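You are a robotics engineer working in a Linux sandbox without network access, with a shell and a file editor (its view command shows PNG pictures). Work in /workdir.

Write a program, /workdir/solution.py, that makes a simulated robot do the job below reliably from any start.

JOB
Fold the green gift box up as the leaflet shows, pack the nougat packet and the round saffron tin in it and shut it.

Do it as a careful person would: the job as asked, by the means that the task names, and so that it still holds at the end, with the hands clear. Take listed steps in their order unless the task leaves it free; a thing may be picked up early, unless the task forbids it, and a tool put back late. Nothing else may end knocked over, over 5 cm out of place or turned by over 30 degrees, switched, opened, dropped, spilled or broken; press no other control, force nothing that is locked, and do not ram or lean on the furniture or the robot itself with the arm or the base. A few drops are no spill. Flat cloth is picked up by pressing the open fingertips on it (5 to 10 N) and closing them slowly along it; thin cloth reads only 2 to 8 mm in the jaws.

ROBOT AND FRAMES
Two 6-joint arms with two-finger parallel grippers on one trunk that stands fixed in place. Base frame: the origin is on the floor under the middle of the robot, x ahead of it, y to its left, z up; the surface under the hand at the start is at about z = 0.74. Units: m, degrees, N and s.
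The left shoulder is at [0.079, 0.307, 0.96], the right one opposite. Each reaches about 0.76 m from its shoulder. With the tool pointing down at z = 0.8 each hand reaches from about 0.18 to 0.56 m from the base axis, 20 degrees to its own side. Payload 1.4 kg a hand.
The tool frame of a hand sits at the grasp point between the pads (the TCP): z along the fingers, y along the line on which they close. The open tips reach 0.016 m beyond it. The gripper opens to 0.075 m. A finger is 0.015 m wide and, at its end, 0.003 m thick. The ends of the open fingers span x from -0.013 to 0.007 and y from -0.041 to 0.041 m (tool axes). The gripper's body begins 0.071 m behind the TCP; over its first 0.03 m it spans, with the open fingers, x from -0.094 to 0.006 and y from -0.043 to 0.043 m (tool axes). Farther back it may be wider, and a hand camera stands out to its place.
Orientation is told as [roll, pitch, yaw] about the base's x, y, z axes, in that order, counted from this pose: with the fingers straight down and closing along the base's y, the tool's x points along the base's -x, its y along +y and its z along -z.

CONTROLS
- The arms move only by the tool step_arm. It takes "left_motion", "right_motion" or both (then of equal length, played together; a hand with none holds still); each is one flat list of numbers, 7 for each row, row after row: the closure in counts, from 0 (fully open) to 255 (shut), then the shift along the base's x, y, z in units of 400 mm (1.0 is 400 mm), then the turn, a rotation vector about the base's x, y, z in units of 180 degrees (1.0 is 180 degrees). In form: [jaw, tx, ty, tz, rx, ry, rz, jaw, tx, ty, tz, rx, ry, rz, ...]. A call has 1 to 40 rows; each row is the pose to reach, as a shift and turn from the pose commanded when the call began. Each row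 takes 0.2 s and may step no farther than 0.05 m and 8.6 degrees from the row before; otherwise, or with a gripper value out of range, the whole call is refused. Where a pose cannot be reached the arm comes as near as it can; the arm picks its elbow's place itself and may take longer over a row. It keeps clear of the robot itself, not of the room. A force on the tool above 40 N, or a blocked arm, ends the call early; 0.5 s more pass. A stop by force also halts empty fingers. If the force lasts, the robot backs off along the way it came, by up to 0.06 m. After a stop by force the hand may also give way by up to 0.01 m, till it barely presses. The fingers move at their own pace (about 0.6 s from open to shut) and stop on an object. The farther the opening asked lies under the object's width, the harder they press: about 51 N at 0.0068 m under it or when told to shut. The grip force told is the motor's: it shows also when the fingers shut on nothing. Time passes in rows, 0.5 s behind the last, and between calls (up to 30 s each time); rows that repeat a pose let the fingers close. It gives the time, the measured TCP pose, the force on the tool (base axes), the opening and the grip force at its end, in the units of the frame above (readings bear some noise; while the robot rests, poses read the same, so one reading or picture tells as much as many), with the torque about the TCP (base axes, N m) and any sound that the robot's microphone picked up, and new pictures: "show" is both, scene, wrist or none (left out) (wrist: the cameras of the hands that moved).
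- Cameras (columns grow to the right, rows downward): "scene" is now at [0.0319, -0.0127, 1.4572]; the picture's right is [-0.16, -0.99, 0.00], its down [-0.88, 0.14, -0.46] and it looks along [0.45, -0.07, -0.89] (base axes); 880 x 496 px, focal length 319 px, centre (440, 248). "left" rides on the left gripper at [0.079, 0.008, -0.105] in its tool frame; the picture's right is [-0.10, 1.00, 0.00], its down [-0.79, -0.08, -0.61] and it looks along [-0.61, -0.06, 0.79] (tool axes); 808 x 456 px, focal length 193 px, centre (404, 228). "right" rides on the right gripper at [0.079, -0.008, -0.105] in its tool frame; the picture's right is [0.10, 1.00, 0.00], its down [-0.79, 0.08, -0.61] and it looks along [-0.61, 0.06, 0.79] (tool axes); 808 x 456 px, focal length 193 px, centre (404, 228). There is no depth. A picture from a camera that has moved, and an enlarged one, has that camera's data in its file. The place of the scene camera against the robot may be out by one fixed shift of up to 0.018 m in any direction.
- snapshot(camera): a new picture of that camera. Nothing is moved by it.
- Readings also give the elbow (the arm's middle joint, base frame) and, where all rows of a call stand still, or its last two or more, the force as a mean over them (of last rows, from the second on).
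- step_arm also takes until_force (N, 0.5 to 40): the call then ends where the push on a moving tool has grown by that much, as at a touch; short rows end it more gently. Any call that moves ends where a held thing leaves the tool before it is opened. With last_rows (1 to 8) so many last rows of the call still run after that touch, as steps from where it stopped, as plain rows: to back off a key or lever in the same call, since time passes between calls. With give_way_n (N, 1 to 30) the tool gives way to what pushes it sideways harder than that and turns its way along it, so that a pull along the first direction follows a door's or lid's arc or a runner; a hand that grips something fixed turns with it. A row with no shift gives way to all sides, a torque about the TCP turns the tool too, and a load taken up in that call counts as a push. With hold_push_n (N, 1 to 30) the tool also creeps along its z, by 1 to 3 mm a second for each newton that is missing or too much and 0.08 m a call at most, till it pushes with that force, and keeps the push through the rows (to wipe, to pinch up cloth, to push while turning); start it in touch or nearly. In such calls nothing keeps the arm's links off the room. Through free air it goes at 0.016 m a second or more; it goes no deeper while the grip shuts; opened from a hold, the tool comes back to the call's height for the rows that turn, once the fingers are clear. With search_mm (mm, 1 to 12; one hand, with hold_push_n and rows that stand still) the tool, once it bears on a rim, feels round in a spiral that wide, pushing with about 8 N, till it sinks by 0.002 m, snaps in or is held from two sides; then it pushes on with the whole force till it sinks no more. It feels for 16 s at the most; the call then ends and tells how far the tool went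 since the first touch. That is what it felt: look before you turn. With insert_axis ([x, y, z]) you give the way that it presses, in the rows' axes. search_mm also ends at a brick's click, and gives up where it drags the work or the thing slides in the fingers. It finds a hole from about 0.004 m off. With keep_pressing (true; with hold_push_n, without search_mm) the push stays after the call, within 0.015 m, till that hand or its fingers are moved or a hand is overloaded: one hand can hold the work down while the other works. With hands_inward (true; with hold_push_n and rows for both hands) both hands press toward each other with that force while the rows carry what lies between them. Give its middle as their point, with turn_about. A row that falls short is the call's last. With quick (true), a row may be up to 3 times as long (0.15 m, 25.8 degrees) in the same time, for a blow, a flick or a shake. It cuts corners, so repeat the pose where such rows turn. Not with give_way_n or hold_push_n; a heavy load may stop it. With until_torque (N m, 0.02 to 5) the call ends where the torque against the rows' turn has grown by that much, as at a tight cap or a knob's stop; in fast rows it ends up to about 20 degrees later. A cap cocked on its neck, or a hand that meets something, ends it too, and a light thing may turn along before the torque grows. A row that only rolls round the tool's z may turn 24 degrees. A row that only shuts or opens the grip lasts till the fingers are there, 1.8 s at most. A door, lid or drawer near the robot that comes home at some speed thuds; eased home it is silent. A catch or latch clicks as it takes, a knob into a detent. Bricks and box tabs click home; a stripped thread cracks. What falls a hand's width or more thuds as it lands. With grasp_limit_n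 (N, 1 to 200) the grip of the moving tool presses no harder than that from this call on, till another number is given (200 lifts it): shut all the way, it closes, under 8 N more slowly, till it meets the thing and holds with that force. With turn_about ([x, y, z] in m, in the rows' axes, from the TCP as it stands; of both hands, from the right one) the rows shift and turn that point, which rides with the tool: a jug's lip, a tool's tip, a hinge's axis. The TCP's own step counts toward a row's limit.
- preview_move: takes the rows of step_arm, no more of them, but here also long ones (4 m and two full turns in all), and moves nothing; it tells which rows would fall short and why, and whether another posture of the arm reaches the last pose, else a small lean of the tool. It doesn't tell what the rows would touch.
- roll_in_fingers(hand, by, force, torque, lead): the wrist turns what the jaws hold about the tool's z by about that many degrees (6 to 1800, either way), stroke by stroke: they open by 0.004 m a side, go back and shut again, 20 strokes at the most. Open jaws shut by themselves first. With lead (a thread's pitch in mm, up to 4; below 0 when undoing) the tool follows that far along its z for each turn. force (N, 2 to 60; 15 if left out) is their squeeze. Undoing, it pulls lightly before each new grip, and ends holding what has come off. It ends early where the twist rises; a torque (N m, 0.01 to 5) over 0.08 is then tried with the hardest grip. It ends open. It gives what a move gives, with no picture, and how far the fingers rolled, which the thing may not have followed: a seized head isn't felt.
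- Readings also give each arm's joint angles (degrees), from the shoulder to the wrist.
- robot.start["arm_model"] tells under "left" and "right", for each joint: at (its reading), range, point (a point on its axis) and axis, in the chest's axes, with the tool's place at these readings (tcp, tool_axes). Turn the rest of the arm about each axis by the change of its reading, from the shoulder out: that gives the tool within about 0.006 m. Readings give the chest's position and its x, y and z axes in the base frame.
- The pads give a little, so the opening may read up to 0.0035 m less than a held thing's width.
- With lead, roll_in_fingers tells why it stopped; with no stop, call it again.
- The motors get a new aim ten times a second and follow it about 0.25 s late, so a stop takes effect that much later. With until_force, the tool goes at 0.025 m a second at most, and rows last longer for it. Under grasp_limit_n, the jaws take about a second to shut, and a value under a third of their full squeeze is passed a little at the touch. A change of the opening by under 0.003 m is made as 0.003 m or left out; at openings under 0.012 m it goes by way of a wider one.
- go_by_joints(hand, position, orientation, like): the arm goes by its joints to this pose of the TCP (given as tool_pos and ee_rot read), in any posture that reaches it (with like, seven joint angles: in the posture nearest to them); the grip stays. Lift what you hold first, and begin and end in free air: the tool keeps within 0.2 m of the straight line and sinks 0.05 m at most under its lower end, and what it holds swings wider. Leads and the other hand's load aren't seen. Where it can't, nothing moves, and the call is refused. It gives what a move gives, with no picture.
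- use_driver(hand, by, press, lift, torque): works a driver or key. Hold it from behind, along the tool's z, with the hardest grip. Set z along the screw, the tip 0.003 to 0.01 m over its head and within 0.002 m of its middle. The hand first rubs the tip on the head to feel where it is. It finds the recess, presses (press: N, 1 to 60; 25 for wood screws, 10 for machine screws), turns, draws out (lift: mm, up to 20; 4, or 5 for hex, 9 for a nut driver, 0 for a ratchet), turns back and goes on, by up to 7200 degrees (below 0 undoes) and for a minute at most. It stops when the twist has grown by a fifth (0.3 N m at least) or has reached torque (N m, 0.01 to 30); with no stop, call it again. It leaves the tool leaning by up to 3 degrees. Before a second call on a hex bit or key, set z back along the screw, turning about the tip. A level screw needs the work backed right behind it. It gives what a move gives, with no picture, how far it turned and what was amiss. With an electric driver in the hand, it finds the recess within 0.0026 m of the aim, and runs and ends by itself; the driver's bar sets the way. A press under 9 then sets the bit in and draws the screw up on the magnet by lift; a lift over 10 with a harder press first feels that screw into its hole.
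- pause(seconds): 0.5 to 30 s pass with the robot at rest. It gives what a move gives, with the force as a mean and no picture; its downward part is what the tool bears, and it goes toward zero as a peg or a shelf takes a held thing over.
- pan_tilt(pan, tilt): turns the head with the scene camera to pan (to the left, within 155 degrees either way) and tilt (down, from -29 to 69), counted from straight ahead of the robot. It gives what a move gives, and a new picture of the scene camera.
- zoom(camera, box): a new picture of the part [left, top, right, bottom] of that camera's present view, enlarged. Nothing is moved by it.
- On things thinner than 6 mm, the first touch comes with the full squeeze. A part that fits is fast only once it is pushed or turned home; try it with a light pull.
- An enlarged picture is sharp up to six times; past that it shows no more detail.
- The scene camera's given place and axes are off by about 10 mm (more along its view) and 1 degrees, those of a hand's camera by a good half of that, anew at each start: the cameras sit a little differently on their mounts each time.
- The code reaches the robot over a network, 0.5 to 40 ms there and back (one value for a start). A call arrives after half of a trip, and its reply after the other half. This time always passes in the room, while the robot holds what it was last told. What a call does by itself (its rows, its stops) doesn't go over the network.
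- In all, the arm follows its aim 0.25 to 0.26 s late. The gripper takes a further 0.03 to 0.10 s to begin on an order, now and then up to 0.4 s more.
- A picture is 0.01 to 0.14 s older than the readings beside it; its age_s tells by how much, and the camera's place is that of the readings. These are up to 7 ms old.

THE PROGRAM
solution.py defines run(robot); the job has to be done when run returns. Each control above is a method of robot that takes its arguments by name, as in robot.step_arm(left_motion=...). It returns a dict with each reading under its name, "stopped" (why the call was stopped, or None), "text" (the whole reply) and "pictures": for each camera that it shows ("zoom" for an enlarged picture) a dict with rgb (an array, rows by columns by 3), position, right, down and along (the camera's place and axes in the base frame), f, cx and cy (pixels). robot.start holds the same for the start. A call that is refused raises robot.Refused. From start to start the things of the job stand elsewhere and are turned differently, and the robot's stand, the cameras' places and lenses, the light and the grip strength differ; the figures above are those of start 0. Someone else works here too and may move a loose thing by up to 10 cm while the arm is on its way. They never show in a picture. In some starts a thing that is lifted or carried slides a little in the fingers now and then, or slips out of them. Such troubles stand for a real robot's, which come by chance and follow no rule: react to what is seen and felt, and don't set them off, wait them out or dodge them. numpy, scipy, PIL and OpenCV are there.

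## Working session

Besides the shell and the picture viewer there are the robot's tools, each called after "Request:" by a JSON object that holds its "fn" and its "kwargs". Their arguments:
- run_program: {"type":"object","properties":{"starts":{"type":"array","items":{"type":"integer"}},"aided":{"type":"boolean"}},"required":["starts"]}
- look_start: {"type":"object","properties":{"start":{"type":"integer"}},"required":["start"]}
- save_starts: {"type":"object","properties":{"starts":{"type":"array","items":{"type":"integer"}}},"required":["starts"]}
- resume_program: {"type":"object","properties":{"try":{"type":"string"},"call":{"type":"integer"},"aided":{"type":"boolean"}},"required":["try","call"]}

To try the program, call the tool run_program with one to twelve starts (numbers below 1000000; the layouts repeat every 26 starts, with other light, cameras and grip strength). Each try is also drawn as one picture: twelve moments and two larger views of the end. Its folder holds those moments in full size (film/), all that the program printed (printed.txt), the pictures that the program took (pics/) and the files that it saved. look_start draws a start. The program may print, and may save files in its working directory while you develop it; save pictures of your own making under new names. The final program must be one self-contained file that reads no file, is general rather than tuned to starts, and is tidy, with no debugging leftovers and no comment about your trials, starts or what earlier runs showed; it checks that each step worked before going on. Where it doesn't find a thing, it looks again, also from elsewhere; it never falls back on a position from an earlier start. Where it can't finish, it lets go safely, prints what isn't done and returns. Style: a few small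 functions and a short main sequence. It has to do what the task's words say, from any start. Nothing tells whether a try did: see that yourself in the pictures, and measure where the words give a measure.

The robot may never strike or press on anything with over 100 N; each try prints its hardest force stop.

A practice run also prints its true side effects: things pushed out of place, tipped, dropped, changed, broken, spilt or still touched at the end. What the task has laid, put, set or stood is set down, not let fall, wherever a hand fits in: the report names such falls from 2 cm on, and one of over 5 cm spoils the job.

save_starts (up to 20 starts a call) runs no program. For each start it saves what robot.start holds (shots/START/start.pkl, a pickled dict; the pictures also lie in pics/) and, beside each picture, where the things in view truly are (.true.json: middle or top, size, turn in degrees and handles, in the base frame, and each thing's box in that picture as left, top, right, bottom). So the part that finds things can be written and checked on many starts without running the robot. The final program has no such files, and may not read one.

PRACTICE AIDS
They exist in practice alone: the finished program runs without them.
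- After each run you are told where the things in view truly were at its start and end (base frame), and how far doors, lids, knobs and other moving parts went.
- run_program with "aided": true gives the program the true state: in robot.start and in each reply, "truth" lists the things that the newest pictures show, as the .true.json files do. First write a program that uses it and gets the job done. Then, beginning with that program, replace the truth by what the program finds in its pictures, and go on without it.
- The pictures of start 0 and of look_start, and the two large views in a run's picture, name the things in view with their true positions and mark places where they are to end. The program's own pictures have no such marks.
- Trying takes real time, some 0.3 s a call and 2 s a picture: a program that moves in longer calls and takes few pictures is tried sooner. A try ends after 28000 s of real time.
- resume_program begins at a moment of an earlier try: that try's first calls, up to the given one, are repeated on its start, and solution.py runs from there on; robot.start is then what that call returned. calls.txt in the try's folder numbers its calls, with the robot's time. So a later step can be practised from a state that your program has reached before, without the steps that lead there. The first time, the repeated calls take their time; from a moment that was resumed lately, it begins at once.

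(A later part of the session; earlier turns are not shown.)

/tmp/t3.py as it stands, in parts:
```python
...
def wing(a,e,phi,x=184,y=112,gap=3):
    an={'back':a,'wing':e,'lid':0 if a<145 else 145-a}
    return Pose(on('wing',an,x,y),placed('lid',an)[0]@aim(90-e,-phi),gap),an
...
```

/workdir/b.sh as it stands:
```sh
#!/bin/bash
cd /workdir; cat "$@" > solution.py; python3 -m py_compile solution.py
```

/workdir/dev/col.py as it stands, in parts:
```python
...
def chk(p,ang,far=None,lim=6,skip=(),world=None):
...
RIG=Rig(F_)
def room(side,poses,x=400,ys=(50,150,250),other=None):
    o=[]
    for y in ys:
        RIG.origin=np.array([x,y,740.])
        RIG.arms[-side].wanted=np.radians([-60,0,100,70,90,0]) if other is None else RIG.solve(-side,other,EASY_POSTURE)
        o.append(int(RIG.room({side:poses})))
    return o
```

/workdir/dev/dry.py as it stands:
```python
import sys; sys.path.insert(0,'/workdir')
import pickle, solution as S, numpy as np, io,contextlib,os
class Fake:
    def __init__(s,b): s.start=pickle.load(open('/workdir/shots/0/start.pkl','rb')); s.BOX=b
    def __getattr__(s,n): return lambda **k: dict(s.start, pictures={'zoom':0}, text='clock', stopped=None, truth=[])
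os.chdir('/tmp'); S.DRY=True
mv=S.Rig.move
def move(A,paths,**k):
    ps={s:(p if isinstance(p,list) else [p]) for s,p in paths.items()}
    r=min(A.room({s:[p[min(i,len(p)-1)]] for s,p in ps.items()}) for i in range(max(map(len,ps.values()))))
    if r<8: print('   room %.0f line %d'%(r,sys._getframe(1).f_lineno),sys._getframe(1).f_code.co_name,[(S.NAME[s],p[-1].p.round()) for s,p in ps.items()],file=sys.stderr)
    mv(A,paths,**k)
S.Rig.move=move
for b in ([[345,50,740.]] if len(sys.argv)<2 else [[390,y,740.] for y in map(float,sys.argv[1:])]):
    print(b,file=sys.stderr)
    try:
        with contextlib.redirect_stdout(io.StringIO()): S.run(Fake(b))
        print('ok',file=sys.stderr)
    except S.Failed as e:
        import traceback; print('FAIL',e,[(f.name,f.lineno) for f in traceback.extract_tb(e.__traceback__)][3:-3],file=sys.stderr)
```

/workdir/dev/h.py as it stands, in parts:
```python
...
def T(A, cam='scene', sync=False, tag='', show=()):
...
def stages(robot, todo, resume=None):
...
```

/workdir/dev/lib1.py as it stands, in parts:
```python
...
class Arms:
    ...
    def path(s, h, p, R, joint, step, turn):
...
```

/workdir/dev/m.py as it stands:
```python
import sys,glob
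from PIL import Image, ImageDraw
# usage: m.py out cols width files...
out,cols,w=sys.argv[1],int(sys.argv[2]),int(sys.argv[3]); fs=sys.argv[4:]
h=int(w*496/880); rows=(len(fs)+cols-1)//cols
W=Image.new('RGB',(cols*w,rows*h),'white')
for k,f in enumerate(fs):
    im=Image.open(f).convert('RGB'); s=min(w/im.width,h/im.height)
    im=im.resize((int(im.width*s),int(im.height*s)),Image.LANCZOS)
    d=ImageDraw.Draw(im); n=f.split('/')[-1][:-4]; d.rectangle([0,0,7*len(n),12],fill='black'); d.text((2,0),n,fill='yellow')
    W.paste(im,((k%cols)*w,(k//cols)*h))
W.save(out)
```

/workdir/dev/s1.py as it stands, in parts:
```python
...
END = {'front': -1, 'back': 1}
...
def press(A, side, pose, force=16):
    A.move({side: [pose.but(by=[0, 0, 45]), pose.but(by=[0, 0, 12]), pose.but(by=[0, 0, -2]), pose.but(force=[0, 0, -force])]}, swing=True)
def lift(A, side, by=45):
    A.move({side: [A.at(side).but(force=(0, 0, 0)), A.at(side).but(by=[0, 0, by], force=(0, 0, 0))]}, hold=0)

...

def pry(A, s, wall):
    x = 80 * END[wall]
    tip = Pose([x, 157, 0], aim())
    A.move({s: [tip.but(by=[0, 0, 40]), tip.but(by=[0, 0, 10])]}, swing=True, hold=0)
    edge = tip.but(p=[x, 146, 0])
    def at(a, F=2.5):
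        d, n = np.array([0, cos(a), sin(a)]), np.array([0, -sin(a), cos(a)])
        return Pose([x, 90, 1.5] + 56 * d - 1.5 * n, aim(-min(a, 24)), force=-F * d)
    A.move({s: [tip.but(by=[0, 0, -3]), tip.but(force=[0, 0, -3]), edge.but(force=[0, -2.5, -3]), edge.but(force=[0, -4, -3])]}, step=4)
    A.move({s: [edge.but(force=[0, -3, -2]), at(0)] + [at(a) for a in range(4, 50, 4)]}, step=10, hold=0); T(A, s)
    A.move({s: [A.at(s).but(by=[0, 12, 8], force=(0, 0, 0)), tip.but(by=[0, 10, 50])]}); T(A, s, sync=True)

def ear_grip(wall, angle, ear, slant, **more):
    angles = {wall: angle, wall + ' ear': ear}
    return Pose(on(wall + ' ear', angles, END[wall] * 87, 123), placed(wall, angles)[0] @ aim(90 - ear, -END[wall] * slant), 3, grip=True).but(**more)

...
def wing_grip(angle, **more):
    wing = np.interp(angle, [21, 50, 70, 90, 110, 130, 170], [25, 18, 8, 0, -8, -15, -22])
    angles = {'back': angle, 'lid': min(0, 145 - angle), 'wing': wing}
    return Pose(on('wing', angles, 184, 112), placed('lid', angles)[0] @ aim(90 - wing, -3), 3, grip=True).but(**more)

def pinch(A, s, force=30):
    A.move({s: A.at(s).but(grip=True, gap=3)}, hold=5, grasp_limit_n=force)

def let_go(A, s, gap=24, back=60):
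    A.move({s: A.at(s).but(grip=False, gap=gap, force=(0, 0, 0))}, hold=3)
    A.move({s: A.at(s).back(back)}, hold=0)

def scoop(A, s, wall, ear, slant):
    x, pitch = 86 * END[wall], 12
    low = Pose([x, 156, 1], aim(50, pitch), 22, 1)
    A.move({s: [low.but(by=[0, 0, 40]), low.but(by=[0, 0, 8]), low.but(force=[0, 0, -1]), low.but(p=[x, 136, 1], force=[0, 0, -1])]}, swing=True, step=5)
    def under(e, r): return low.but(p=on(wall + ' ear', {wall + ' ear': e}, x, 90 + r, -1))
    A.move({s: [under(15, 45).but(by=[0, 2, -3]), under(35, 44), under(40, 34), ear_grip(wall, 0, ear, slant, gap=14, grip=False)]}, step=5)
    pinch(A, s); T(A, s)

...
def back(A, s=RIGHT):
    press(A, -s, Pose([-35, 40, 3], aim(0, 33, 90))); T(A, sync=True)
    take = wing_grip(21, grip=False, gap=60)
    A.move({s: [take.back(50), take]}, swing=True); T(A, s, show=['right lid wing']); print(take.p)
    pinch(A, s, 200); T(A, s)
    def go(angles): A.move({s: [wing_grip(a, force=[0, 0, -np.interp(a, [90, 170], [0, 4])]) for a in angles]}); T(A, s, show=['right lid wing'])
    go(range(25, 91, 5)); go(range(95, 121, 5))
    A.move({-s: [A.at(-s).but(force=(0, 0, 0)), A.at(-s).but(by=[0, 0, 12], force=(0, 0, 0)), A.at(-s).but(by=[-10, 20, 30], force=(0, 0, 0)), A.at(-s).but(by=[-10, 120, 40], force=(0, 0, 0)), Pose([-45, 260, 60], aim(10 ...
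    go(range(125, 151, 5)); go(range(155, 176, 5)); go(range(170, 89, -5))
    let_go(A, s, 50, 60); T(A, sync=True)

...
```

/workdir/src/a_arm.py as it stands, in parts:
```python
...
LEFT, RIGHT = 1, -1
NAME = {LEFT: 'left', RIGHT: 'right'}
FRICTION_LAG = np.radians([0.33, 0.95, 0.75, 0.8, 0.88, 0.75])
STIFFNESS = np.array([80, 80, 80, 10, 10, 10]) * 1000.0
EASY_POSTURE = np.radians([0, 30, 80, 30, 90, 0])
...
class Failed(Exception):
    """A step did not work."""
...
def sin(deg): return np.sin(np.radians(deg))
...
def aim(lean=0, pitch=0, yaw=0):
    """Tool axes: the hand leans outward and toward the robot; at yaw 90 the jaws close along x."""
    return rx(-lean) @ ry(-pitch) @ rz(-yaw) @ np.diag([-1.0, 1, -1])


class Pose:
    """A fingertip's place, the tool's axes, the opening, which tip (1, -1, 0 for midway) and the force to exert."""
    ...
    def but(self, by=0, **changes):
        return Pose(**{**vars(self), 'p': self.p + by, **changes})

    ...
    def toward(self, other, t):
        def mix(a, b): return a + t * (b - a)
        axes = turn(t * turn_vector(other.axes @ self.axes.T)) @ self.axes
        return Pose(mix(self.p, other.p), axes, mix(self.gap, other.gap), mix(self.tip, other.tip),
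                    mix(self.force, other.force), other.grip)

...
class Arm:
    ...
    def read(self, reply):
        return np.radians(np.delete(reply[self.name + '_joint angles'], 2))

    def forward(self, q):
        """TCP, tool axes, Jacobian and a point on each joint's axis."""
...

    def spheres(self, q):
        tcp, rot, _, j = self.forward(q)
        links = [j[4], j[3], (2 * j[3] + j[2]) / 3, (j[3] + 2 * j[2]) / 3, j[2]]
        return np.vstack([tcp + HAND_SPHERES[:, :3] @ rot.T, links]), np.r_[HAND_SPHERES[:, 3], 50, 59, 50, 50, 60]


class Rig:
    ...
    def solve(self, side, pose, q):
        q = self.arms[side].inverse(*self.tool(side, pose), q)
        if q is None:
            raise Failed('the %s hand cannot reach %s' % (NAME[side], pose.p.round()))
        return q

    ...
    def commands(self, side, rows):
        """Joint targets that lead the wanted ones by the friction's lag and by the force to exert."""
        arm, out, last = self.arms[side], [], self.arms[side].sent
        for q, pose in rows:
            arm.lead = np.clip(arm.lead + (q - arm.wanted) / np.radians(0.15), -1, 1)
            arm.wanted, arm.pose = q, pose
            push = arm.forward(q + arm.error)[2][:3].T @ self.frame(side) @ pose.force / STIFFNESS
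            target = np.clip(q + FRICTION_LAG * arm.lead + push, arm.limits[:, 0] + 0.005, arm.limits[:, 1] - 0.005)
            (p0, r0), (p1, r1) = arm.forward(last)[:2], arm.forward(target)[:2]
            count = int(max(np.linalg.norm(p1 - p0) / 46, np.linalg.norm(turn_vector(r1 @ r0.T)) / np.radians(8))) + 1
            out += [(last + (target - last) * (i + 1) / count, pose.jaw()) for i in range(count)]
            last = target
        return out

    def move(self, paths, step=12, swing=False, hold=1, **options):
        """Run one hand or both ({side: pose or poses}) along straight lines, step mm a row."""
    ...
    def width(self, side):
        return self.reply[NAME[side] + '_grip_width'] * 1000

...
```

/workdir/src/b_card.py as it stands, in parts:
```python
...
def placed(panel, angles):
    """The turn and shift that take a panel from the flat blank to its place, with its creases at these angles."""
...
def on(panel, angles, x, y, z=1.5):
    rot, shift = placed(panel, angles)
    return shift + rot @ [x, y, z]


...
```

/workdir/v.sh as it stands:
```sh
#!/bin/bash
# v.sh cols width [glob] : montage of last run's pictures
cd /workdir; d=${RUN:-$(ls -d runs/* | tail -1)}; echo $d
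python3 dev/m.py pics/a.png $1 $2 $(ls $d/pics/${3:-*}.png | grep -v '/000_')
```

Request:
{"fn": "resume_program", "kwargs": {"try": "033_start0", "call": 13, "aided": true}}

```text
start 0: the program ran to its end; ended at 338 s after 242 calls; force stops 0; side effects: none; picture: runs/043_start0/film.png
truly, at the start (base frame, m): green gift box middle [0.345, 0.05, 0.741], turned -90.0 degrees; nougat packet middle [0.385, -0.315, 0.756], turned -75.0 degrees; green gift box inside top [0.349, 0.05, 0.743], turned -90.0 degrees; round saffron tin middle [0.296, -0.338, 0.756], turned -75.0 degrees; sweets board middle [0.339, -0.327, 0.744], turned -75.0 degrees; green gift box left inner wall middle [0.345, 0.238, 0.741], turned to 0.0 degrees (shut 90.0, open 0.0); green gift box left wall top middle [0.345, 0.206, 0.741], turned to 0.0 degrees (shut 90.0, open 0.0); green gift box right inner wall middle [0.345, -0.138, 0.741], turned to 0.0 degrees (shut 90.0, open 0.0); green gift box left outer wall middle [0.345, 0.173, 0.741], turned to -0.0 degrees (shut 90.0, open 0.0); green gift box right wall top middle [0.345, -0.106, 0.741], turned to 0.0 degrees (shut 90.0, open 0.0); green gift box left front ear middle [0.26, 0.165, 0.741], turned to -0.0 degrees (shut 90.0, open 0.0); green gift box right outer wall middle [0.345, -0.073, 0.741], turned to -0.0 degrees (shut 90.0, open 0.0); green gift box left back ear middle [0.43, 0.165, 0.741], turned to 0.0 degrees (shut 90.0, open 0.0); green gift box right back ear middle [0.43, -0.065, 0.741], turned to 0.0 degrees (shut 90.0, open 0.0); green gift box right front ear middle [0.26, -0.065, 0.741], turned to -0.0 degrees (shut 90.0, open 0.0); green gift box right lid wing middle [0.516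, -0.054, 0.741], turned to 0.0 degrees (shut 90.0, open 0.0)
truly, at the end (base frame, m): green gift box middle [0.38, 0.131, 0.741], turned -92.0 degrees; nougat packet middle [0.385, -0.315, 0.756], turned -75.0 degrees; green gift box inside top [0.384, 0.131, 0.743], turned -92.0 degrees; green gift box left inner wall middle [0.388, 0.319, 0.742], turned to 0.5 degrees (shut 90.0, open 0.0); green gift box right outer wall middle [0.374, 0.008, 0.742], turned to 0.0 degrees (shut 90.0, open 0.0); green gift box left wall top middle [0.386, 0.287, 0.742], turned to 0.4 degrees (shut 90.0, open 0.0); green gift box front wall middle [0.294, 0.135, 0.742], turned to 0.0 degrees (shut 90.0, open 0.0); green gift box back wall middle [0.466, 0.128, 0.742], turned to 0.0 degrees (shut 90.0, open 0.0); green gift box right front ear middle [0.29, 0.02, 0.742], turned to 0.0 degrees (shut 90.0, open 0.0); green gift box right wall top middle [0.373, -0.024, 0.742], turned to 0.1 degrees (shut 90.0, open 0.0); green gift box right back ear middle [0.459, 0.013, 0.742], turned to 0.0 degrees (shut 90.0, open 0.0); green gift box left outer wall middle [0.385, 0.254, 0.742], turned to 0.2 degrees (shut 90.0, open 0.0); green gift box right inner wall middle [0.372, -0.057, 0.742], turned to 0.2 degrees (shut 90.0, open 0.0); green gift box left front ear middle [0.3, 0.25, 0.742], turned to 0.0 degrees (shut 90.0, open 0.0); green gift box left back ear middle [0.469, 0.242, 0.742], turned to 0.0 degrees (shut 90.0, open 0.0); green gift box lid middle [0.55, 0.124, 0.742], turned to -0.0 degrees (shut 90.0, open 0.0)
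truly, parts that move: green gift box left inner wall turns from 90 (shut) to 0 (open) degrees: 0 at the start, 0 to 4.9 on the way, 0.5 at the end; green gift box left wall top turns from 90 (shut) to 0 (open) degrees: 0 at the start, -0.1 to 5.4 on the way, 0.4 at the end; green gift box right inner wall turns from 90 (shut) to 0 (open) degrees: 0 at the start, 0 to 5.6 on the way, 0.2 at the end; green gift box left outer wall turns from 90 (shut) to 0 (open) degrees: -0 at the start, -0 to 9.5 on the way, 0.2 at the end; green gift box right wall top turns from 90 (shut) to 0 (open) degrees: 0 at the start, 0 to 6 on the way, 0.1 at the end; green gift box left front ear turns from 90 (shut) to 0 (open) degrees: -0 at the start, -0 to -0 on the way, 0 at the end; green gift box right outer wall turns from 90 (shut) to 0 (open) degrees: -0 at the start, -0 to 9.6 on the way, 0 at the end; green gift box left back ear turns from 90 (shut) to 0 (open) degrees: 0 at the start, 0 to 0 on the way, 0 at the end
r 3 15 5 -3 (15, 17) (2, -8) 2
r 3 15 7 -3 (19, 19) (29, -9) 21
r 3 25 5 -2 (18, 18) (25, -6) 20
r 3 25 7 -3 (17, 17) (28, -10) 21
r 3 35 5 -2 (20, 18) (21, -4) 20
r 3 35 7 -4 (25, 22) (27, -10) 21
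r 25 15 5 -4 (17, 19) (18, -5) 20
r 25 15 7 -4 (19, 22) (24, -8) 19
r 25 25 5 14 (3, 35) (3, -7) 3
r 25 25 7 -3 (18, 20) (22, -8) 19
r 25 35 5 12 (3, 34) (3, -6) 3
r 25 35 7 11 (1, 40) (1, -11) 1
T136  box [0. 0. 1.] 0.0 tilt 0 | l[-10.   4.  -2.] w0 r[1. 1. 0.] w40
l 3 15 5 -3 (19, 19) (2, -12) 2
the left hand cannot reach [  0. 234.  37.]
l 3 15 7 -6 (19, 19) (1, -19) 1
the left hand cannot reach [  0. 234.  37.]
l 3 25 5 -6 (18, 19) (1, -11) 1
the left hand cannot reach [  0. 234.  37.]
l 3 25 7 -6 (19, 20) (1, -22) 1
the left hand cannot reach [  0. 234.  37.]
l 3 35 5 -6 (4, 21) (4, -14) 4
the left hand cannot reach [  0. 234.  37.]
l 3 35 7 -8 (3, 25) (3, -20) 3
the left hand cannot reach [  0. 234.  37.]
l 25 15 5 -5 (18, 18) (21, -11) 15
l 25 15 7 -6 (20, 19) (28, -20) 18
l 25 25 5 -6 (19, 19) (22, -12) 16
l 25 25 7 -6 (21, 21) (26, -18) 18
l 25 35 5 -6 (22, 17) (22, -13) 15
l 25 35 7 -6 (19, 19) (2, -22) 2
T254  box [ 0. -1.  1.] 1.0 tilt 0 | l[-2. -1. -4.] w40 r[-7.  5. -3.] w0
== test ends at call 255
```

```bash
cd /workdir; python3 - <<'EOF'
s=open('dev/s1.py').read()
a=s.index("def pry("); b=s.index("def ear_grip")
s=s[:a]+'''def get_under(A, s, x, y, pitch, last_pitch):
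    tip = Pose([x, y + 8, 5 * sin(pitch)], aim(22, pitch), 50, 1)
    edge = tip.but(by=[0, -7, 0])
    A.move({s: [tip.but(by=[0, 0, 30]), tip.but(by=[0, 0, 8])]}, swing=True, hold=0)
    A.move({s: [tip.but(by=[0, 0, -3]), tip.but(force=[0, 0, -2.5]), edge.but(force=[0, -2.5, -1.5]), edge.but(force=[0, -6.5, -2])]}, step=4)
    print('touch', A.tip(s))
    up = edge.but(by=[0, -3, 20], force=[0, -6.5, 0])
    flat = up.but(axes=aim(60, pitch), gap=40, force=[0, -6.5, -1])
    A.move({s: [edge.but(force=[0, -6.5, -1]), up, flat, flat.but(by=[0, -8, -6], force=(0, 0, 0)), flat.but(by=[0, -10, -6], axes=aim(55, last_pitch), force=(0, 0, 0))]}, step=6, hold=0); T(A, s, sync=True)

'''+s[b:]
a=s.index("def scoop(");
s=s[:a]+'''def wing(A, s=RIGHT):
    press(A, -s, Pose([170, 20, 3], aim(5, 25, 30)), 20); T(A, sync=True)
    get_under(A, s, 184, 133, 25, 0)
    A.move({s: wing_grip(0, gap=16, grip=False)}, step=6); pinch(A, s, 200); T(A, s)
    lift(A, -s, 60)
    press(A, -s, Pose([-35, 40, 3], aim(0, 33, 90))); T(A, sync=True)

def back(A, s=RIGHT):
    def go(angles): A.move({s: [wing_grip(a, force=[0, 0, -np.interp(a, [90, 170], [0, 4])]) for a in angles]}); T(A, s, show=['right lid wing'])
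    go(range(5, 46, 5)); go(range(50, 91, 5)); go(range(95, 121, 5))
    at = A.at(-s).but(force=(0, 0, 0))
    A.move({-s: [at, at.but(by=[0, 0, 12]), at.but(by=[-10, 20, 30]), at.but(by=[-10, 120, 40]), Pose([-45, 260, 60], aim(10, 20, 50))]}); T(A)
    go(range(125, 151, 5)); go(range(155, 176, 5)); go(range(170, 89, -5))
    let_go(A, s, 50, 60); T(A, sync=True)

def run(robot):
    stages(robot, [wing, back], ('033_start0', 'slide'))
'''
s=s.replace("np.interp(angle, [21, 50, 70, 90, 110, 130, 170], [25, 18, 8, 0, -8, -15, -22])","np.interp(angle, [0, 21, 50, 70, 90, 110, 130, 170], [35, 25, 18, 8, 0, -8, -15, -22])")
open('dev/s1.py','w').write(s)
EOF
./b.sh src/a_arm.py src/b_card.py dev/h.py dev/s1.py; python3 dev/dry.py; python3 dev/dry.py 210; cat > /tmp/t.py <<'EOF'
import sys; sys.path.insert(0,'/workdir/dev')
from col import *
for a in (0,10,21): print(a, chk(wing_grip(a),{'back':a},skip=['wing']))
EOF
python3 /tmp/t.py
```

```text
0 
10 
21 [345, 50, 740.0]
   room -99 line 406 wing [('right', array([184., 107.,  19.]))]
FAIL the right hand cannot reach [184. 111.  18.] [('wing', 406), ('move', 12)]
[390, 210.0, 740.0]
   room -99 line 382 get_under [('right', array([184., 121.,  16.]))]
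FAIL the right hand cannot reach [184. 121.  16.] [('wing', 405), ('get_under', 382), ('move', 12)]
```

```bash
cd /workdir; cat > /tmp/t.py <<'EOF'
import sys; sys.path.insert(0,'/workdir/dev')
from col import *
ys=(100,130,170,210,250)
def wg(a,e,sl):
    an={'back':a,'lid':min(0,145-a),'wing':e}
    return Pose(on('wing',an,184,112),placed('lid',an)[0]@aim(90-e,-sl),3)
for x in (360,385):
  print('x',x)
  for pitch in (15,25,35): print(' pry',pitch,room(RIGHT,[Pose([184,134,2],aim(22,pitch),50,1),Pose([184,131,32],aim(22,pitch),50,1)],x,ys))
  for e in (28,35):
    for sl in (-15,-8,0): print(' grip',e,sl,[room(RIGHT,[wg(a,e,sl)],x,ys) for a in (0,10)], chk(wg(0,e,sl),{'wing':e},{},skip=['wing']))
  for sl in (-15,-8,0): print(' path',sl,room(RIGHT,[wg(a,np.interp(a,[0, 21, 50, 70, 90, 110, 130, 170], [28, 25, 18, 8, 0, -8, -15, -22]),sl) for a in range(20,176,8)],x,ys))
for sl in (-15,-8): print([chk(wg(a,e,sl),{'back':a,'lid':min(0,145-a),'wing':e},{'back':a,'lid':min(0,145-a)},skip=['wing']) for a,e in [(21,25),(50,18),(70,8),(90,0),(110,-8),(130,-15),(170,-22)]])
EOF
python3 /tmp/t.py
```

```text
x 360
 pry 15 [144, 129, 49, -99, -99]
 pry 25 [185, 176, 160, 117, -99]
 pry 35 [196, 192, 178, 162, 130]
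 grip 28 -15 [[115, 122, 132, 134, 121], [121, 130, 141, 151, 142]] 
 grip 28 -8 [[100, 106, 114, 117, 98], [107, 114, 123, 133, 129]] 
 grip 28 0 [[86, 90, 93, -99, -99], [94, 99, 106, 114, 92]] 
 grip 35 -15 [[133, 140, 148, 140, 124], [141, 149, 159, 163, 150]] 
 grip 35 -8 [[119, 124, 131, 118, 76], [127, 134, 142, 150, 134]] 
 grip 35 0 [[107, 96, -99, -99, -99], [115, 120, 126, 123, 43]] 
 path -15 [-99, -99, -99, -99, -99]
 path -8 [-99, -99, -99, -99, -99]
 path 0 [16, 21, 29, 39, 50]
x 385
 pry 15 [98, -99, -99, -99, -99]
 pry 25 [169, 159, 121, -99, -99]
 pry 35 [187, 179, 164, 145, 59]
 grip 28 -15 [[114, 121, 129, 117, 99], [120, 128, 138, 140, 127]] 
 grip 28 -8 [[99, 104, 107, 88, -99], [105, 112, 121, 126, 107]] 
 grip 28 0 [[-99, -99, -99, -99, -99], [93, 98, 105, -99, -99]] 
 grip 35 -15 [[132, 138, 134, 120, 90], [139, 146, 156, 148, 133]] 
 grip 35 -8 [[118, 120, 105, -99, -99], [126, 132, 140, 130, 99]] 
 grip 35 0 [[-99, -99, -99, -99, -99], [114, 118, 90, -99, -99]] 
 path -15 [-99, -99, -99, -99, -99]
 path -8 [-99, -99, -99, -99, -99]
 path 0 [20, 33, 41, 51, 61]
['', 'table/cam:5 inner/cam:2', 'table/cam:-9 inner/cam:-1', 'table/cam:-8 inner/cam:-1', 'table/cam:-9 inner/cam:-1', 'table/cam:1', 'table/cam:-7 inner/cam:-1']
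['', '', 'table/cam:3 inner/cam:4', 'table/cam:4 inner/cam:2', 'table/cam:3 inner/cam:3', '', 'table/cam:5 inner/cam:5']
```

```bash
cd /workdir; python3 - <<'EOF'
s=open('dev/s1.py').read()
s=s.replace("""    get_under(A, s, 184, 133, 25, 0)
    A.move({s: wing_grip(0, gap=16, grip=False)}, step=6); pinch(A, s, 200); T(A, s)
""","""    get_under(A, s, 180, 133, 30, 15)
    A.move({s: A.at(s).but(p=[182, 112, 14], axes=aim(60, 15))}, step=6); T(A, s)
""")
s=s.replace("    go(range(5, 46, 5));","    A.move({s: wing_grip(21, gap=20, grip=False)}, step=6); T(A, s); pinch(A, s, 200); T(A, s)\n    go(range(25, 46, 5));")
open('dev/s1.py','w').write(s)
EOF
./b.sh src/a_arm.py src/b_card.py dev/h.py dev/s1.py; python3 dev/dry.py; python3 dev/dry.py 210
```

```text
[345, 50, 740.0]
ok
[390, 210.0, 740.0]
ok
```

Request:
{"fn": "resume_program", "kwargs": {"try": "033_start0", "call": 13, "aided": true}}

```text
start 0: the program ran to its end; ended at 85 s after 32 calls; force stops 0; side effects: none; picture: runs/044_start0/film.png
truly, at the start (base frame, m): green gift box middle [0.345, 0.05, 0.741], turned -90.0 degrees; nougat packet middle [0.385, -0.315, 0.756], turned -75.0 degrees; green gift box inside top [0.349, 0.05, 0.743], turned -90.0 degrees; round saffron tin middle [0.296, -0.338, 0.756], turned -75.0 degrees; sweets board middle [0.339, -0.327, 0.744], turned -75.0 degrees; green gift box left inner wall middle [0.345, 0.238, 0.741], turned to 0.0 degrees (shut 90.0, open 0.0); green gift box left wall top middle [0.345, 0.206, 0.741], turned to 0.0 degrees (shut 90.0, open 0.0); green gift box right inner wall middle [0.345, -0.138, 0.741], turned to 0.0 degrees (shut 90.0, open 0.0); green gift box left outer wall middle [0.345, 0.173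, 0.741], turned to -0.0 degrees (shut 90.0, open 0.0); green gift box right wall top middle [0.345, -0.106, 0.741], turned to 0.0 degrees (shut 90.0, open 0.0); green gift box left front ear middle [0.26, 0.165, 0.741], turned to -0.0 degrees (shut 90.0, open 0.0); green gift box right outer wall middle [0.345, -0.073, 0.741], turned to -0.0 degrees (shut 90.0, open 0.0); green gift box left back ear middle [0.43, 0.165, 0.741], turned to 0.0 degrees (shut 90.0, open 0.0); green gift box right back ear middle [0.43, -0.065, 0.741], turned to 0.0 degrees (shut 90.0, open 0.0); green gift box right front ear middle [0.26, -0.065, 0.741], turned to -0.0 degrees (shut 90.0, open 0.0); green gift box right lid wing middle [0.516, -0.054, 0.741], turned to 0.0 degrees (shut 90.0, open 0.0)
truly, at the end (base frame, m): green gift box middle [0.383, 0.13, 0.742], turned -93.0 degrees; nougat packet middle [0.385, -0.315, 0.756], turned -75.0 degrees; green gift box inside top [0.387, 0.13, 0.743], turned -93.0 degrees; round saffron tin middle [0.296, -0.338, 0.756], turned -75.0 degrees; green gift box left inner wall middle [0.391, 0.318, 0.742], turned to -0.0 degrees (shut 90.0, open 0.0); green gift box left wall top middle [0.39, 0.286, 0.742], turned to -0.0 degrees (shut 90.0, open 0.0); green gift box right inner wall middle [0.374, -0.058, 0.742], turned to 0.0 degrees (shut 90.0, open 0.0); green gift box right wall top middle [0.375, -0.026, 0.742], turned to 0.0 degrees (shut 90.0, open 0.0); green gift box right back ear middle [0.462, 0.011, 0.742], turned to 0.0 degrees (shut 90.0, open 0.0); green gift box right outer wall middle [0.377, 0.007, 0.742], turned to 0.0 degrees (shut 90.0, open 0.0); green gift box left outer wall middle [0.388, 0.253, 0.742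], turned to 0.0 degrees (shut 90.0, open 0.0); green gift box left front ear middle [0.303, 0.249, 0.742], turned to 0.0 degrees (shut 90.0, open 0.0); green gift box right lid wing middle [0.549, 0.018, 0.742], turned to 0.0 degrees (shut 90.0, open 0.0); green gift box right front ear middle [0.293, 0.019, 0.742], turned to 0.0 degrees (shut 90.0, open 0.0); green gift box left back ear middle [0.473, 0.241, 0.742], turned to 0.0 degrees (shut 90.0, open 0.0); green gift box back wall middle [0.469, 0.126, 0.742], turned to -0.0 degrees (shut 90.0, open 0.0)
truly, parts that move: green gift box left inner wall turns from 90 (shut) to 0 (open) degrees: 0 at the start, 0 to 0 on the way, -0 at the end; green gift box left wall top turns from 90 (shut) to 0 (open) degrees: 0 at the start, 0 to 0 on the way, -0 at the end; green gift box right inner wall turns from 90 (shut) to 0 (open) degrees: 0 at the start, 0 to 0 on the way, 0 at the end; green gift box left outer wall turns from 90 (shut) to 0 (open) degrees: -0 at the start, -0 to -0 on the way, 0 at the end; green gift box right wall top turns from 90 (shut) to 0 (open) degrees: 0 at the start, 0 to 0 on the way, 0 at the end; green gift box left front ear turns from 90 (shut) to 0 (open) degrees: -0 at the start, -0 to -0 on the way, 0 at the end; green gift box right outer wall turns from 90 (shut) to 0 (open) degrees: -0 at the start, -0 to -0 on the way, 0 at the end; green gift box left back ear turns from 90 (shut) to 0 (open) degrees: 0 at the start, 0 to 0 on the way, 0 at the end
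T15  box [0. 0. 2.] 0.0 tilt 0 | l[-8. -0. -4.] w0 r[-2. -1. -1.] w0
touch [175.3 129.4   2.6]
T19  box [0. 0. 2.] 0.0 tilt 0 | l[-7.  0. -3.] w0 r[ 8. -3.  8.] w41
T21  box [0. 0. 2.] 0.0 tilt 0 | l[-7.  0. -3.] w0 r[-2.  0.  2.] w41
T24  box [3. 0. 1.] 0.0 tilt 0 | l[-7.  5. -2.] w0 r[-1.  0.  2.] w41
== wing ends at call 24
T26  box [0. 0. 1.] 0.0 tilt 0 | l[-6.  5. -2.] w0 r[ 1. -0.  4.] w19
T28  box [0. 0. 1.] 0.0 tilt 0 | l[-6.  5. -2.] w0 r[ 1. -0.  4.] w0
T30  box [0. 0. 1.] 0.0 tilt 0 right lid wing@[ 172. -103.    2.] | l[-6.  5. -2.] w0 r[-2.  3. -8.] w0
T32  box [0. 0. 1.] 0.0 tilt 0 | l[-7.  5. -2.] w0 r[-3.  0. -4.] w0
T34  box [0. 0. 1.] 0.0 tilt 0 | l[-7.  5. -2.] w0 r[ -5.   4. -11.] w0
T36  box [0. 0. 2.] 0.0 tilt 0 | l[-1. -1. -0.] w0 r[ -7.   4. -12.] w0
T38  box [0. 0. 2.] 0.0 tilt 0 | l[-1. -2. -0.] w0 r[ -6.   8. -20.] w0
T40  box [0. 0. 2.] 0.0 tilt 0 | l[-1. -2. -0.] w0 r[ -7.  11. -22.] w0
T42  box [0. 0. 2.] 0.0 tilt 0 right lid wing@[ 172. -103.    2.] | l[-1. -2.  0.] w0 r[ 0.  0. -2.] w0
T45  box [0. 0. 2.] 0.0 tilt 0 | l[-1. -2.  0.] w0 r[-0.  1. -3.] w50
== back ends at call 45
```

```bash
cd /workdir; cat > dev/x1.py <<'EOF'

def Z(A, s, tag=''):
    r = A.robot.zoom(camera=NAME[s], box=[330, 150, 500, 246])
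    e = [t['now'] for t in r['truth'] if t['name'].endswith(NAME[s] + ' lid wing')]
    print(tag, A.tip(s).round(1), A.at(s).p.round(1), e, np.round(A.reply[NAME[s] + '_ft_force'], 1))

def test(A, s=RIGHT):
    press(A, -s, Pose([170, 20, 3], aim(5, 25, 30)), 20); T(A, sync=True)
    x, y, pitch = 180, 133, 30
    tip = Pose([x, y + 8, 5 * sin(pitch)], aim(22, pitch), 50, 1)
    edge = tip.but(by=[0, -7, 0])
    A.move({s: [tip.but(by=[0, 0, 30]), tip.but(by=[0, 0, 8])]}, swing=True, hold=0)
    A.move({s: [tip.but(by=[0, 0, -3]), tip.but(force=[0, 0, -2.5]), edge.but(force=[0, -2.5, -1.5]), edge.but(force=[0, -6.5, -2])]}, step=4); Z(A, s)
    up = edge.but(by=[0, -3, 20], force=[0, -6.5, 0])
    flat = up.but(axes=aim(60, pitch), gap=40, force=[0, -6.5, -1])
    e = edge.but(force=[0, -6.5, -1])
    for p in [e, e.toward(up, .25), e.toward(up, .5), e.toward(up, .75), up] + [up.toward(flat, t) for t in (.2, .4, .6, .8, 1)]:
        A.move({s: p}, step=6, hold=0); Z(A, s)

def run(robot):
    stages(robot, [test], ('033_start0', 'slide'))
EOF
./b.sh src/a_arm.py src/b_card.py dev/h.py dev/s1.py dev/x1.py
```

```text
(no output)
```

Request:
{"fn": "resume_program", "kwargs": {"try": "033_start0", "call": 13, "aided": true}}

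```text
start 0: the program ran to its end; ended at 48 s after 25 calls; force stops 0; side effects: gift box lid is still touched; picture: runs/045_start0/film.png
truly, at the start (base frame, m): green gift box middle [0.345, 0.05, 0.741], turned -90.0 degrees; nougat packet middle [0.385, -0.315, 0.756], turned -75.0 degrees; green gift box inside top [0.349, 0.05, 0.743], turned -90.0 degrees; round saffron tin middle [0.296, -0.338, 0.756], turned -75.0 degrees; sweets board middle [0.339, -0.327, 0.744], turned -75.0 degrees; green gift box left inner wall middle [0.345, 0.238, 0.741], turned to 0.0 degrees (shut 90.0, open 0.0); green gift box left wall top middle [0.345, 0.206, 0.741], turned to 0.0 degrees (shut 90.0, open 0.0); green gift box right inner wall middle [0.345, -0.138, 0.741], turned to 0.0 degrees (shut 90.0, open 0.0); green gift box left outer wall middle [0.345, 0.173, 0.741], turned to -0.0 degrees (shut 90.0, open 0.0); green gift box right wall top middle [0.345, -0.106, 0.741], turned to 0.0 degrees (shut 90.0, open 0.0); green gift box left front ear middle [0.26, 0.165, 0.741], turned to -0.0 degrees (shut 90.0, open 0.0); green gift box right outer wall middle [0.345, -0.073, 0.741], turned to -0.0 degrees (shut 90.0, open 0.0); green gift box left back ear middle [0.43, 0.165, 0.741], turned to 0.0 degrees (shut 90.0, open 0.0); green gift box right back ear middle [0.43, -0.065, 0.741], turned to 0.0 degrees (shut 90.0, open 0.0); green gift box right front ear middle [0.26, -0.065, 0.741], turned to -0.0 degrees (shut 90.0, open 0.0); green gift box right lid wing middle [0.516, -0.054, 0.741], turned to 0.0 degrees (shut 90.0, open 0.0)
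truly, at the end (base frame, m): green gift box middle [0.38, 0.13, 0.742], turned -93.0 degrees; nougat packet middle [0.385, -0.315, 0.756], turned -75.0 degrees; green gift box inside top [0.384, 0.13, 0.743], turned -93.0 degrees; round saffron tin middle [0.296, -0.338, 0.756], turned -75.0 degrees; green gift box lid middle [0.55, 0.122, 0.741], turned to 0.0 degrees (shut 90.0, open 0.0); green gift box right lid wing middle [0.546, 0.018, 0.741], turned to 0.0 degrees (shut 90.0, open 0.0); green gift box back wall middle [0.466, 0.126, 0.742], turned to -0.0 degrees (shut 90.0, open 0.0); green gift box right back ear middle [0.459, 0.011, 0.742], turned to 0.0 degrees (shut 90.0, open 0.0); green gift box left lid wing middle [0.556, 0.226, 0.741], turned to 0.0 degrees (shut 90.0, open 0.0); green gift box tuck flap middle [0.631, 0.118, 0.741], turned to 0.0 degrees (shut 90.0, open 0.0); green gift box left back ear middle [0.47, 0.241, 0.742], turned to 0.0 degrees (shut 90.0, open 0.0); green gift box right outer wall middle [0.374, 0.007, 0.742], turned to 0.0 degrees (shut 90.0, open 0.0); green gift box right wall top middle [0.373, -0.026, 0.742], turned to -0.0 degrees (shut 90.0, open 0.0); green gift box right inner wall middle [0.371, -0.058, 0.742], turned to -0.0 degrees (shut 90.0, open 0.0); green gift box left outer wall middle [0.386, 0.253, 0.742], turned to 0.0 degrees (shut 90.0, open 0.0); green gift box left wall top middle [0.387, 0.286, 0.742], turned to -0.0 degrees (shut 90.0, open 0.0)
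truly, parts that move: green gift box left inner wall turns from 90 (shut) to 0 (open) degrees: 0 at the start, 0 to 0 on the way, -0 at the end; green gift box left wall top turns from 90 (shut) to 0 (open) degrees: 0 at the start, 0 to 0 on the way, -0 at the end; green gift box right inner wall turns from 90 (shut) to 0 (open) degrees: 0 at the start, 0 to 0 on the way, -0 at the end; green gift box left outer wall turns from 90 (shut) to 0 (open) degrees: -0 at the start, -0 to -0 on the way, 0 at the end; green gift box right wall top turns from 90 (shut) to 0 (open) degrees: 0 at the start, 0 to 0 on the way, -0 at the end; green gift box left front ear turns from 90 (shut) to 0 (open) degrees: -0 at the start, -0 to -0 on the way, 0 at the end; green gift box right outer wall turns from 90 (shut) to 0 (open) degrees: -0 at the start, -0 to -0 on the way, 0 at the end; green gift box left back ear turns from 90 (shut) to 0 (open) degrees: 0 at the start, 0 to 0 on the way, 0 at the end
T15  box [0. 0. 2.] 0.0 tilt 0 | l[-8. -0. -4.] w0 r[-2. -1. -1.] w0
 [175.3 129.4   2.6] [180.  134.    2.5] [0.0] [-5.3 -6.3  2.8]
 [175.  129.6   2.2] [180.  134.    2.5] [0.0] [-4.4 -6.9  2.3]
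 [175.9 130.2   3.9] [180.  133.2   7.5] [0.0] [-0.8 -4.9 -0.4]
 [175.3 129.4   3.9] [180.  132.5  12.5] [0.1] [-0.3 -5.2 -1.8]
 [175.8 129.    7. ] [180.  131.8  17.5] [2.5] [-1.2 -6.6 -2.8]
 [175.9 128.8  10.5] [180.  131.   22.5] [6.6] [ 0.3 -5.7 -3.5]
 [174.   94.3  31.8] [180.  131.   22.5] [0.0] [ 3.5  0.9 -1.5]
 [167.5 102.1  26.8] [180.  131.   22.5] [0.0] [ 3.4  1.5 -1.3]
 [167.5 105.5  27.2] [180.  131.   22.5] [0.0] [1.1 1.  0.5]
 [167.6 105.1  34. ] [180.  131.   22.5] [0.0] [ 0.6 -0.7  1.5]
 [162.7 111.1  24.6] [180.  131.   22.5] [0.0] [0.3 0.2 1.6]
== test ends at call 38
```

```bash
cd /workdir; ./v.sh 4 400 '0[2-9]*zoom'
```

```text
runs/045_start0
```

View /workdir/pics/a.png

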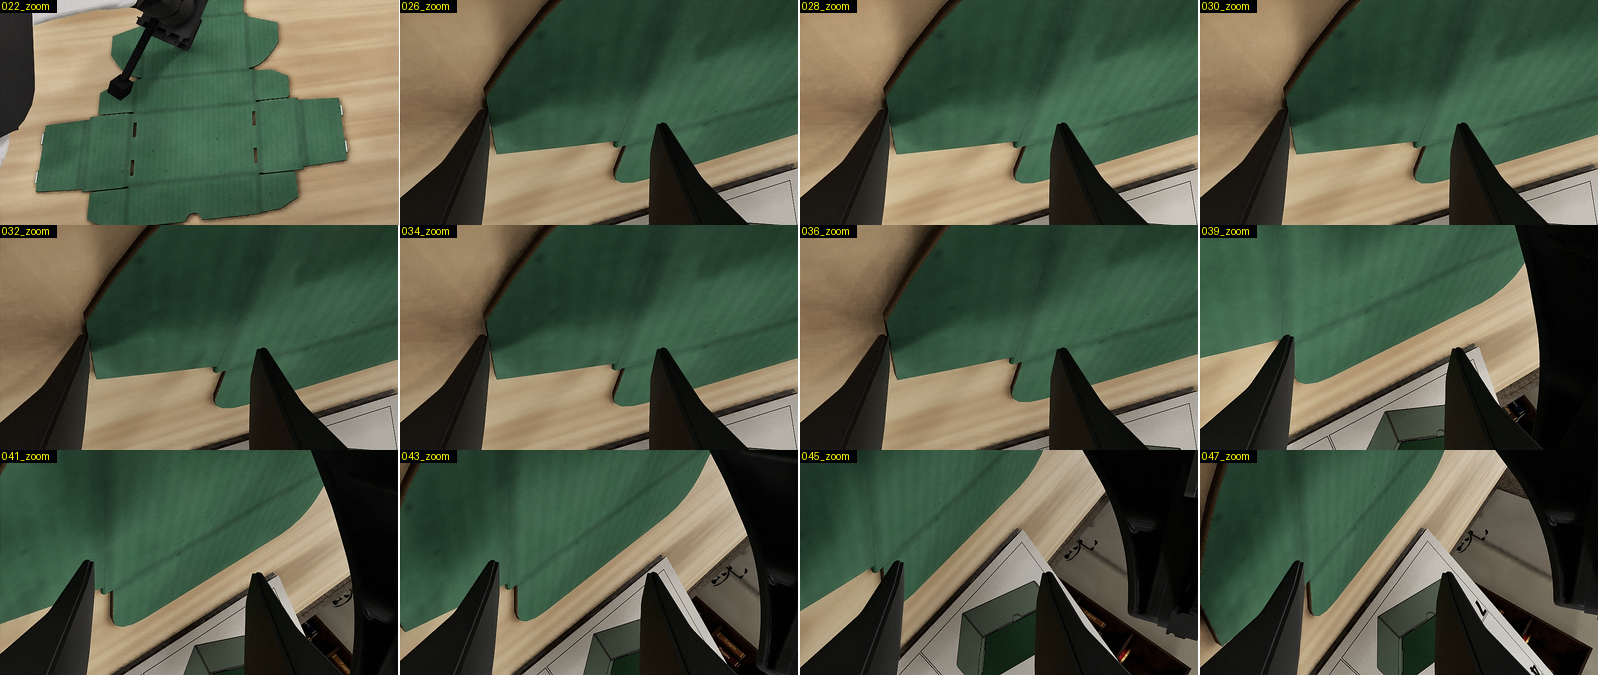

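```bash
cd /workdir; ls runs/*/log.pkl; cat dev/cal.py | head -30; sed -n 1,200p dev/lib1.py | grep -n "log" 
```

```text
runs/005_start0/log.pkl
runs/006_start0/log.pkl
runs/006_start6/log.pkl
import pickle,sys,numpy as np
sys.path.insert(0,'dev'); from lib1 import *; from vis0 import *
D=[]
for d,o in [('runs/006_start0',[.345,.05,.74]),('runs/006_start6',[.345,.1,.74])]:
    for q,r in pickle.load(open(d+'/log.pkl','rb')):
        for h,c in r.get('pictures',{}).items():
            F=fit_cam(c,np.array(o),expv,free_f=len(sys.argv)>1)
            if h=='scene': print(d,h,F['x'],F['n'],F['med']); continue
            Rt=rpy(*r[h+'_ee_rot'])
            if 'start0' in d: print(h,(Rt.T@F['x'][:3]*1000).round(1),np.degrees(Rt.T@F['x'][3:6]).round(1),round(F['x'][6],4),F['n'],round(F['med'],2),r[h+'_joint angles'])
            F.update(d=d,h=h,q=qread(r,h),p=np.array(r[h+'_tool_pos']),Rt=Rt,c={k:v for k,v in c.items() if k!='rgb'},qc=q[h]); D.append(F)
pickle.dump(D,open('/tmp/cal.pkl','wb'))
i=np.concatenate([F['idx'][F['scale']>500] for F in D]);e=np.concatenate([F['emm'][F['scale']>500] for F in D])
for k in np.unique(SI):
    m=SI[i]==k
    if k<len(HALF): 
        m2=SI[i]==len(OUT)-1-k
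        print(OUT[k]*1000,'%.2f %.2f'%(np.median(e[m]) if m.any() else 9,np.median(e[m2]) if m2.any() else 9),end=' | ')
46:        s.r = robot; s.last = robot.start; s.log = []
87:        s.log.append(({h: s.q[h].copy() for h in HANDS}, {k: v for k, v in r.items()}))
```

```bash
cd /workdir; cat > /tmp/t.py <<'EOF'
import sys; sys.path.insert(0,'/workdir/dev')
from col import *
import pickle
np.set_printoptions(precision=2,suppress=True,linewidth=200)
def grav(arm,q):
    p,R,J,P=arm.forward(q); A=J[3:].T; hand=p+R@[-40,0,-110]
    ms=[(1,1.47,(P[1]+P[2])/2),(2,0.98,(P[2]+P[3])/2),(3,0.47,(P[3]+P[4])/2),(4,0.4,P[5]),(5,0.7,hand)]
    return np.array([sum(A[j]@np.cross(c-P[j],[0,0,-9.81*m]) for k,m,c in ms if k>=j) for j in range(6)])/1000
for d in ('006_start0','006_start6'):
    L=pickle.load(open('/workdir/runs/%s/log.pkl'%d,'rb'))
    for side in (LEFT,RIGHT):
        arm=RIG.arms[side]; h=NAME[side]; rows=[]; last=None
        for q,r in L:
            if q is None or h+'_joint angles' not in r: continue
            qc=q[h]; qr=arm.read(r)
            if last is not None and np.abs(qc-last).max()>1e-4: rows.append((np.degrees(qc-last),np.degrees(qc-qr),grav(arm,qr)))
            last=qc
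        D=np.array(rows); print(d,h,len(D))
        for j in range(6):
            m=np.abs(D[:,0,j])>2.5; s=np.sign(D[m,0,j]); g=D[m,2,j]; e=D[m,1,j]
            X=np.c_[s,s*np.abs(g),g] if j else np.c_[s]
            c=np.linalg.lstsq(X,e,rcond=None)[0]
            print('  ',j,m.sum(),'coef',c,'rms %.2f'%(e-X@c).std(),'only s: %.2f rms %.2f'%((e*s).mean(),(e-s*(e*s).mean()).std()),'g',g.min().round(1),g.max().round(1))
EOF
python3 /tmp/t.py
```

```text
006_start0 left 49
   0 42 coef [0.36] rms 0.27 only s: 0.36 rms 0.27 g 0.0 0.0
   1 41 coef [ 0.08  0.12 -0.01] rms 0.30 only s: 0.88 rms 0.48 g 0.2 11.6
   2 43 coef [ 0.14  0.12 -0.03] rms 0.29 only s: 0.75 rms 0.29 g 4.2 6.1
   3 42 coef [ 0.56  0.44 -0.09] rms 0.34 only s: 0.79 rms 0.37 g -0.3 1.2
   4 41 coef [ 0.75  1.1  -0.75] rms 0.15 only s: 0.93 rms 0.21 g -0.2 0.3
   5 39 coef [ 0.8  -3.43  1.68] rms 0.35 only s: 0.76 rms 0.36 g -0.0 0.0
006_start0 right 49
   0 42 coef [0.3] rms 0.21 only s: 0.30 rms 0.21 g 0.0 0.0
   1 42 coef [ 0.55  0.06 -0.01] rms 0.31 only s: 1.01 rms 0.35 g 2.9 12.9
   2 41 coef [-0.    0.14  0.01] rms 0.42 only s: 0.69 rms 0.42 g 4.2 5.9
   3 39 coef [ 0.49  0.58 -0.11] rms 0.35 only s: 0.92 rms 0.36 g 0.1 1.1
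   4 42 coef [ 0.78  0.68 -0.69] rms 0.17 only s: 0.91 rms 0.24 g -0.2 0.3
   5 39 coef [ 0.72 -3.52 -5.63] rms 0.24 only s: 0.70 rms 0.26 g -0.0 0.0
006_start6 left 49
   0 41 coef [0.38] rms 0.28 only s: 0.38 rms 0.28 g 0.0 0.0
   1 39 coef [ 0.35  0.09 -0.02] rms 0.20 only s: 0.93 rms 0.34 g 0.0 11.6
   2 43 coef [-0.32  0.22 -0.03] rms 0.28 only s: 0.74 rms 0.30 g 3.7 5.9
   3 40 coef [ 0.74 -0.11 -0.1 ] rms 0.45 only s: 0.70 rms 0.45 g -0.3 1.1
   4 40 coef [ 0.69  0.55 -0.94] rms 0.21 only s: 0.80 rms 0.27 g -0.2 0.3
   5 40 coef [ 0.49 24.1   1.45] rms 0.25 only s: 0.67 rms 0.27 g -0.0 0.0
006_start6 right 49
   0 40 coef [0.13] rms 0.20 only s: 0.13 rms 0.20 g 0.0 0.0
   1 42 coef [ 0.4   0.08 -0.02] rms 0.27 only s: 1.11 rms 0.33 g 3.8 12.7
   2 42 coef [-0.41  0.23 -0.01] rms 0.37 only s: 0.76 rms 0.38 g 4.3 6.0
   3 40 coef [ 0.46  0.44 -0.08] rms 0.30 only s: 0.78 rms 0.34 g -0.1 1.2
   4 42 coef [ 0.77  0.77 -0.25] rms 0.19 only s: 0.90 rms 0.22 g -0.2 0.4
   5 38 coef [ 0.87 -2.47 -9.9 ] rms 0.23 only s: 0.86 rms 0.23 g -0.0 0.0
```

```bash
cd /workdir; python3 - <<'EOF'
s=open('src/a_arm.py').read()
s=s.replace("FRICTION_LAG = np.radians([0.33, 0.95, 0.75, 0.8, 0.88, 0.75])\n","")
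s=s.replace("""    def spheres(self, q):""","""    def lag(self, q):
        \"\"\"How far each joint trails its command; the shoulder's friction grows with the arm's reach.\"\"\"
        joints = self.forward(q)[3]
        elbow, wrist = (joints[[2, 4]] - joints[1])[:, :2] @ (joints[4] - joints[1])[:2] / np.linalg.norm((joints[4] - joints[1])[:2])
        return np.radians([0.3, 0.35 + abs(0.00105 * elbow + 0.00175 * wrist), 0.75, 0.8, 0.88, 0.75])

    def spheres(self, q):""")
s=s.replace("FRICTION_LAG * arm.lead","arm.lag(q) * arm.lead")
open('src/a_arm.py','w').write(s)
s=open('dev/s1.py').read()
a=s.index("def wing(A");b=s.index("def back(A")
s=s[:a]+'''def raise_by_ear(A, s, wall, ear, slant, pitch):
    get_under(A, s, 82 * END[wall], 144, pitch, -END[wall] * slant)
    A.move({s: [A.at(s).but(p=[86 * END[wall], 124, 20]), ear_grip(wall, 0, ear, slant, gap=14, grip=False)]}, step=6); pinch(A, s); T(A, s)
    A.move({s: [ear_grip(wall, a, ear, slant) for a in range(6, 49, 6)]}); T(A, s)

def backear(A, s=RIGHT):
    press(A, -s, Pose([-30, 40, 3], aim(0, 33, 90)), 20); T(A, sync=True)
    raise_by_ear(A, s, 'back', 42, 0, 3)
    A.move({s: [ear_grip('back', a, 42, 0) for a in range(42, 20, -6)]})
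    let_go(A, s, 30, 50); T(A, s, sync=True)

'''+s[b:]
s=s.replace("    A.move({s: wing_grip(21, gap=20, grip=False)}, step=6); T(A, s);","    take = wing_grip(21, grip=False, gap=60)\n    A.move({s: [take.back(50), take]}, swing=True); T(A, s);")
s=s.replace("[wing, back]","[backear, back]")
s=s.replace("def pinch(A, s, force=30):\n    A.move({s: A.at(s).but(grip=True, gap=3)}, hold=5, grasp_limit_n=force)","def pinch(A, s, force=30):\n    A.move({s: A.at(s).but(grip=True, gap=3)}, hold=5, grasp_limit_n=force)\n    if A.width(s) < 1: raise Failed('nothing gripped')")
open('dev/s1.py','w').write(s)
EOF
./b.sh src/a_arm.py src/b_card.py dev/h.py dev/s1.py; python3 dev/dry.py; python3 dev/dry.py 210; cat > /tmp/t.py <<'EOF'
import sys; sys.path.insert(0,'/workdir/dev')
from col import *
RIG.origin=np.array([385,130,740.])
for p in (Pose([184,133,0],aim(22,30)),Pose([0,218,0],aim(22,0)),Pose([0,-100,0],aim(0,0))):
    print(np.degrees(RIG.arms[RIGHT].lag(RIG.solve(RIGHT,p,EASY_POSTURE))))
EOF
python3 /tmp/t.py
```

```text
[0.3 1.5 0.8 0.8 0.9 0.8]
[0.3 1.3 0.8 0.8 0.9 0.8][345, 50, 740.0]
ok
[390, 210.0, 740.0]
ok
Traceback (most recent call last):
  File "/tmp/t.py", line 5, in <module>
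    print(np.degrees(RIG.arms[RIGHT].lag(RIG.solve(RIGHT,p,EASY_POSTURE))))
                                         ~~~~~~~~~^^^^^^^^^^^^^^^^^^^^^^
  File "/workdir/solution.py", line 164, in solve
    raise Failed('the %s hand cannot reach %s' % (NAME[side], pose.p.round()))
solution.Failed: the right hand cannot reach [   0. -100.    0.]
```

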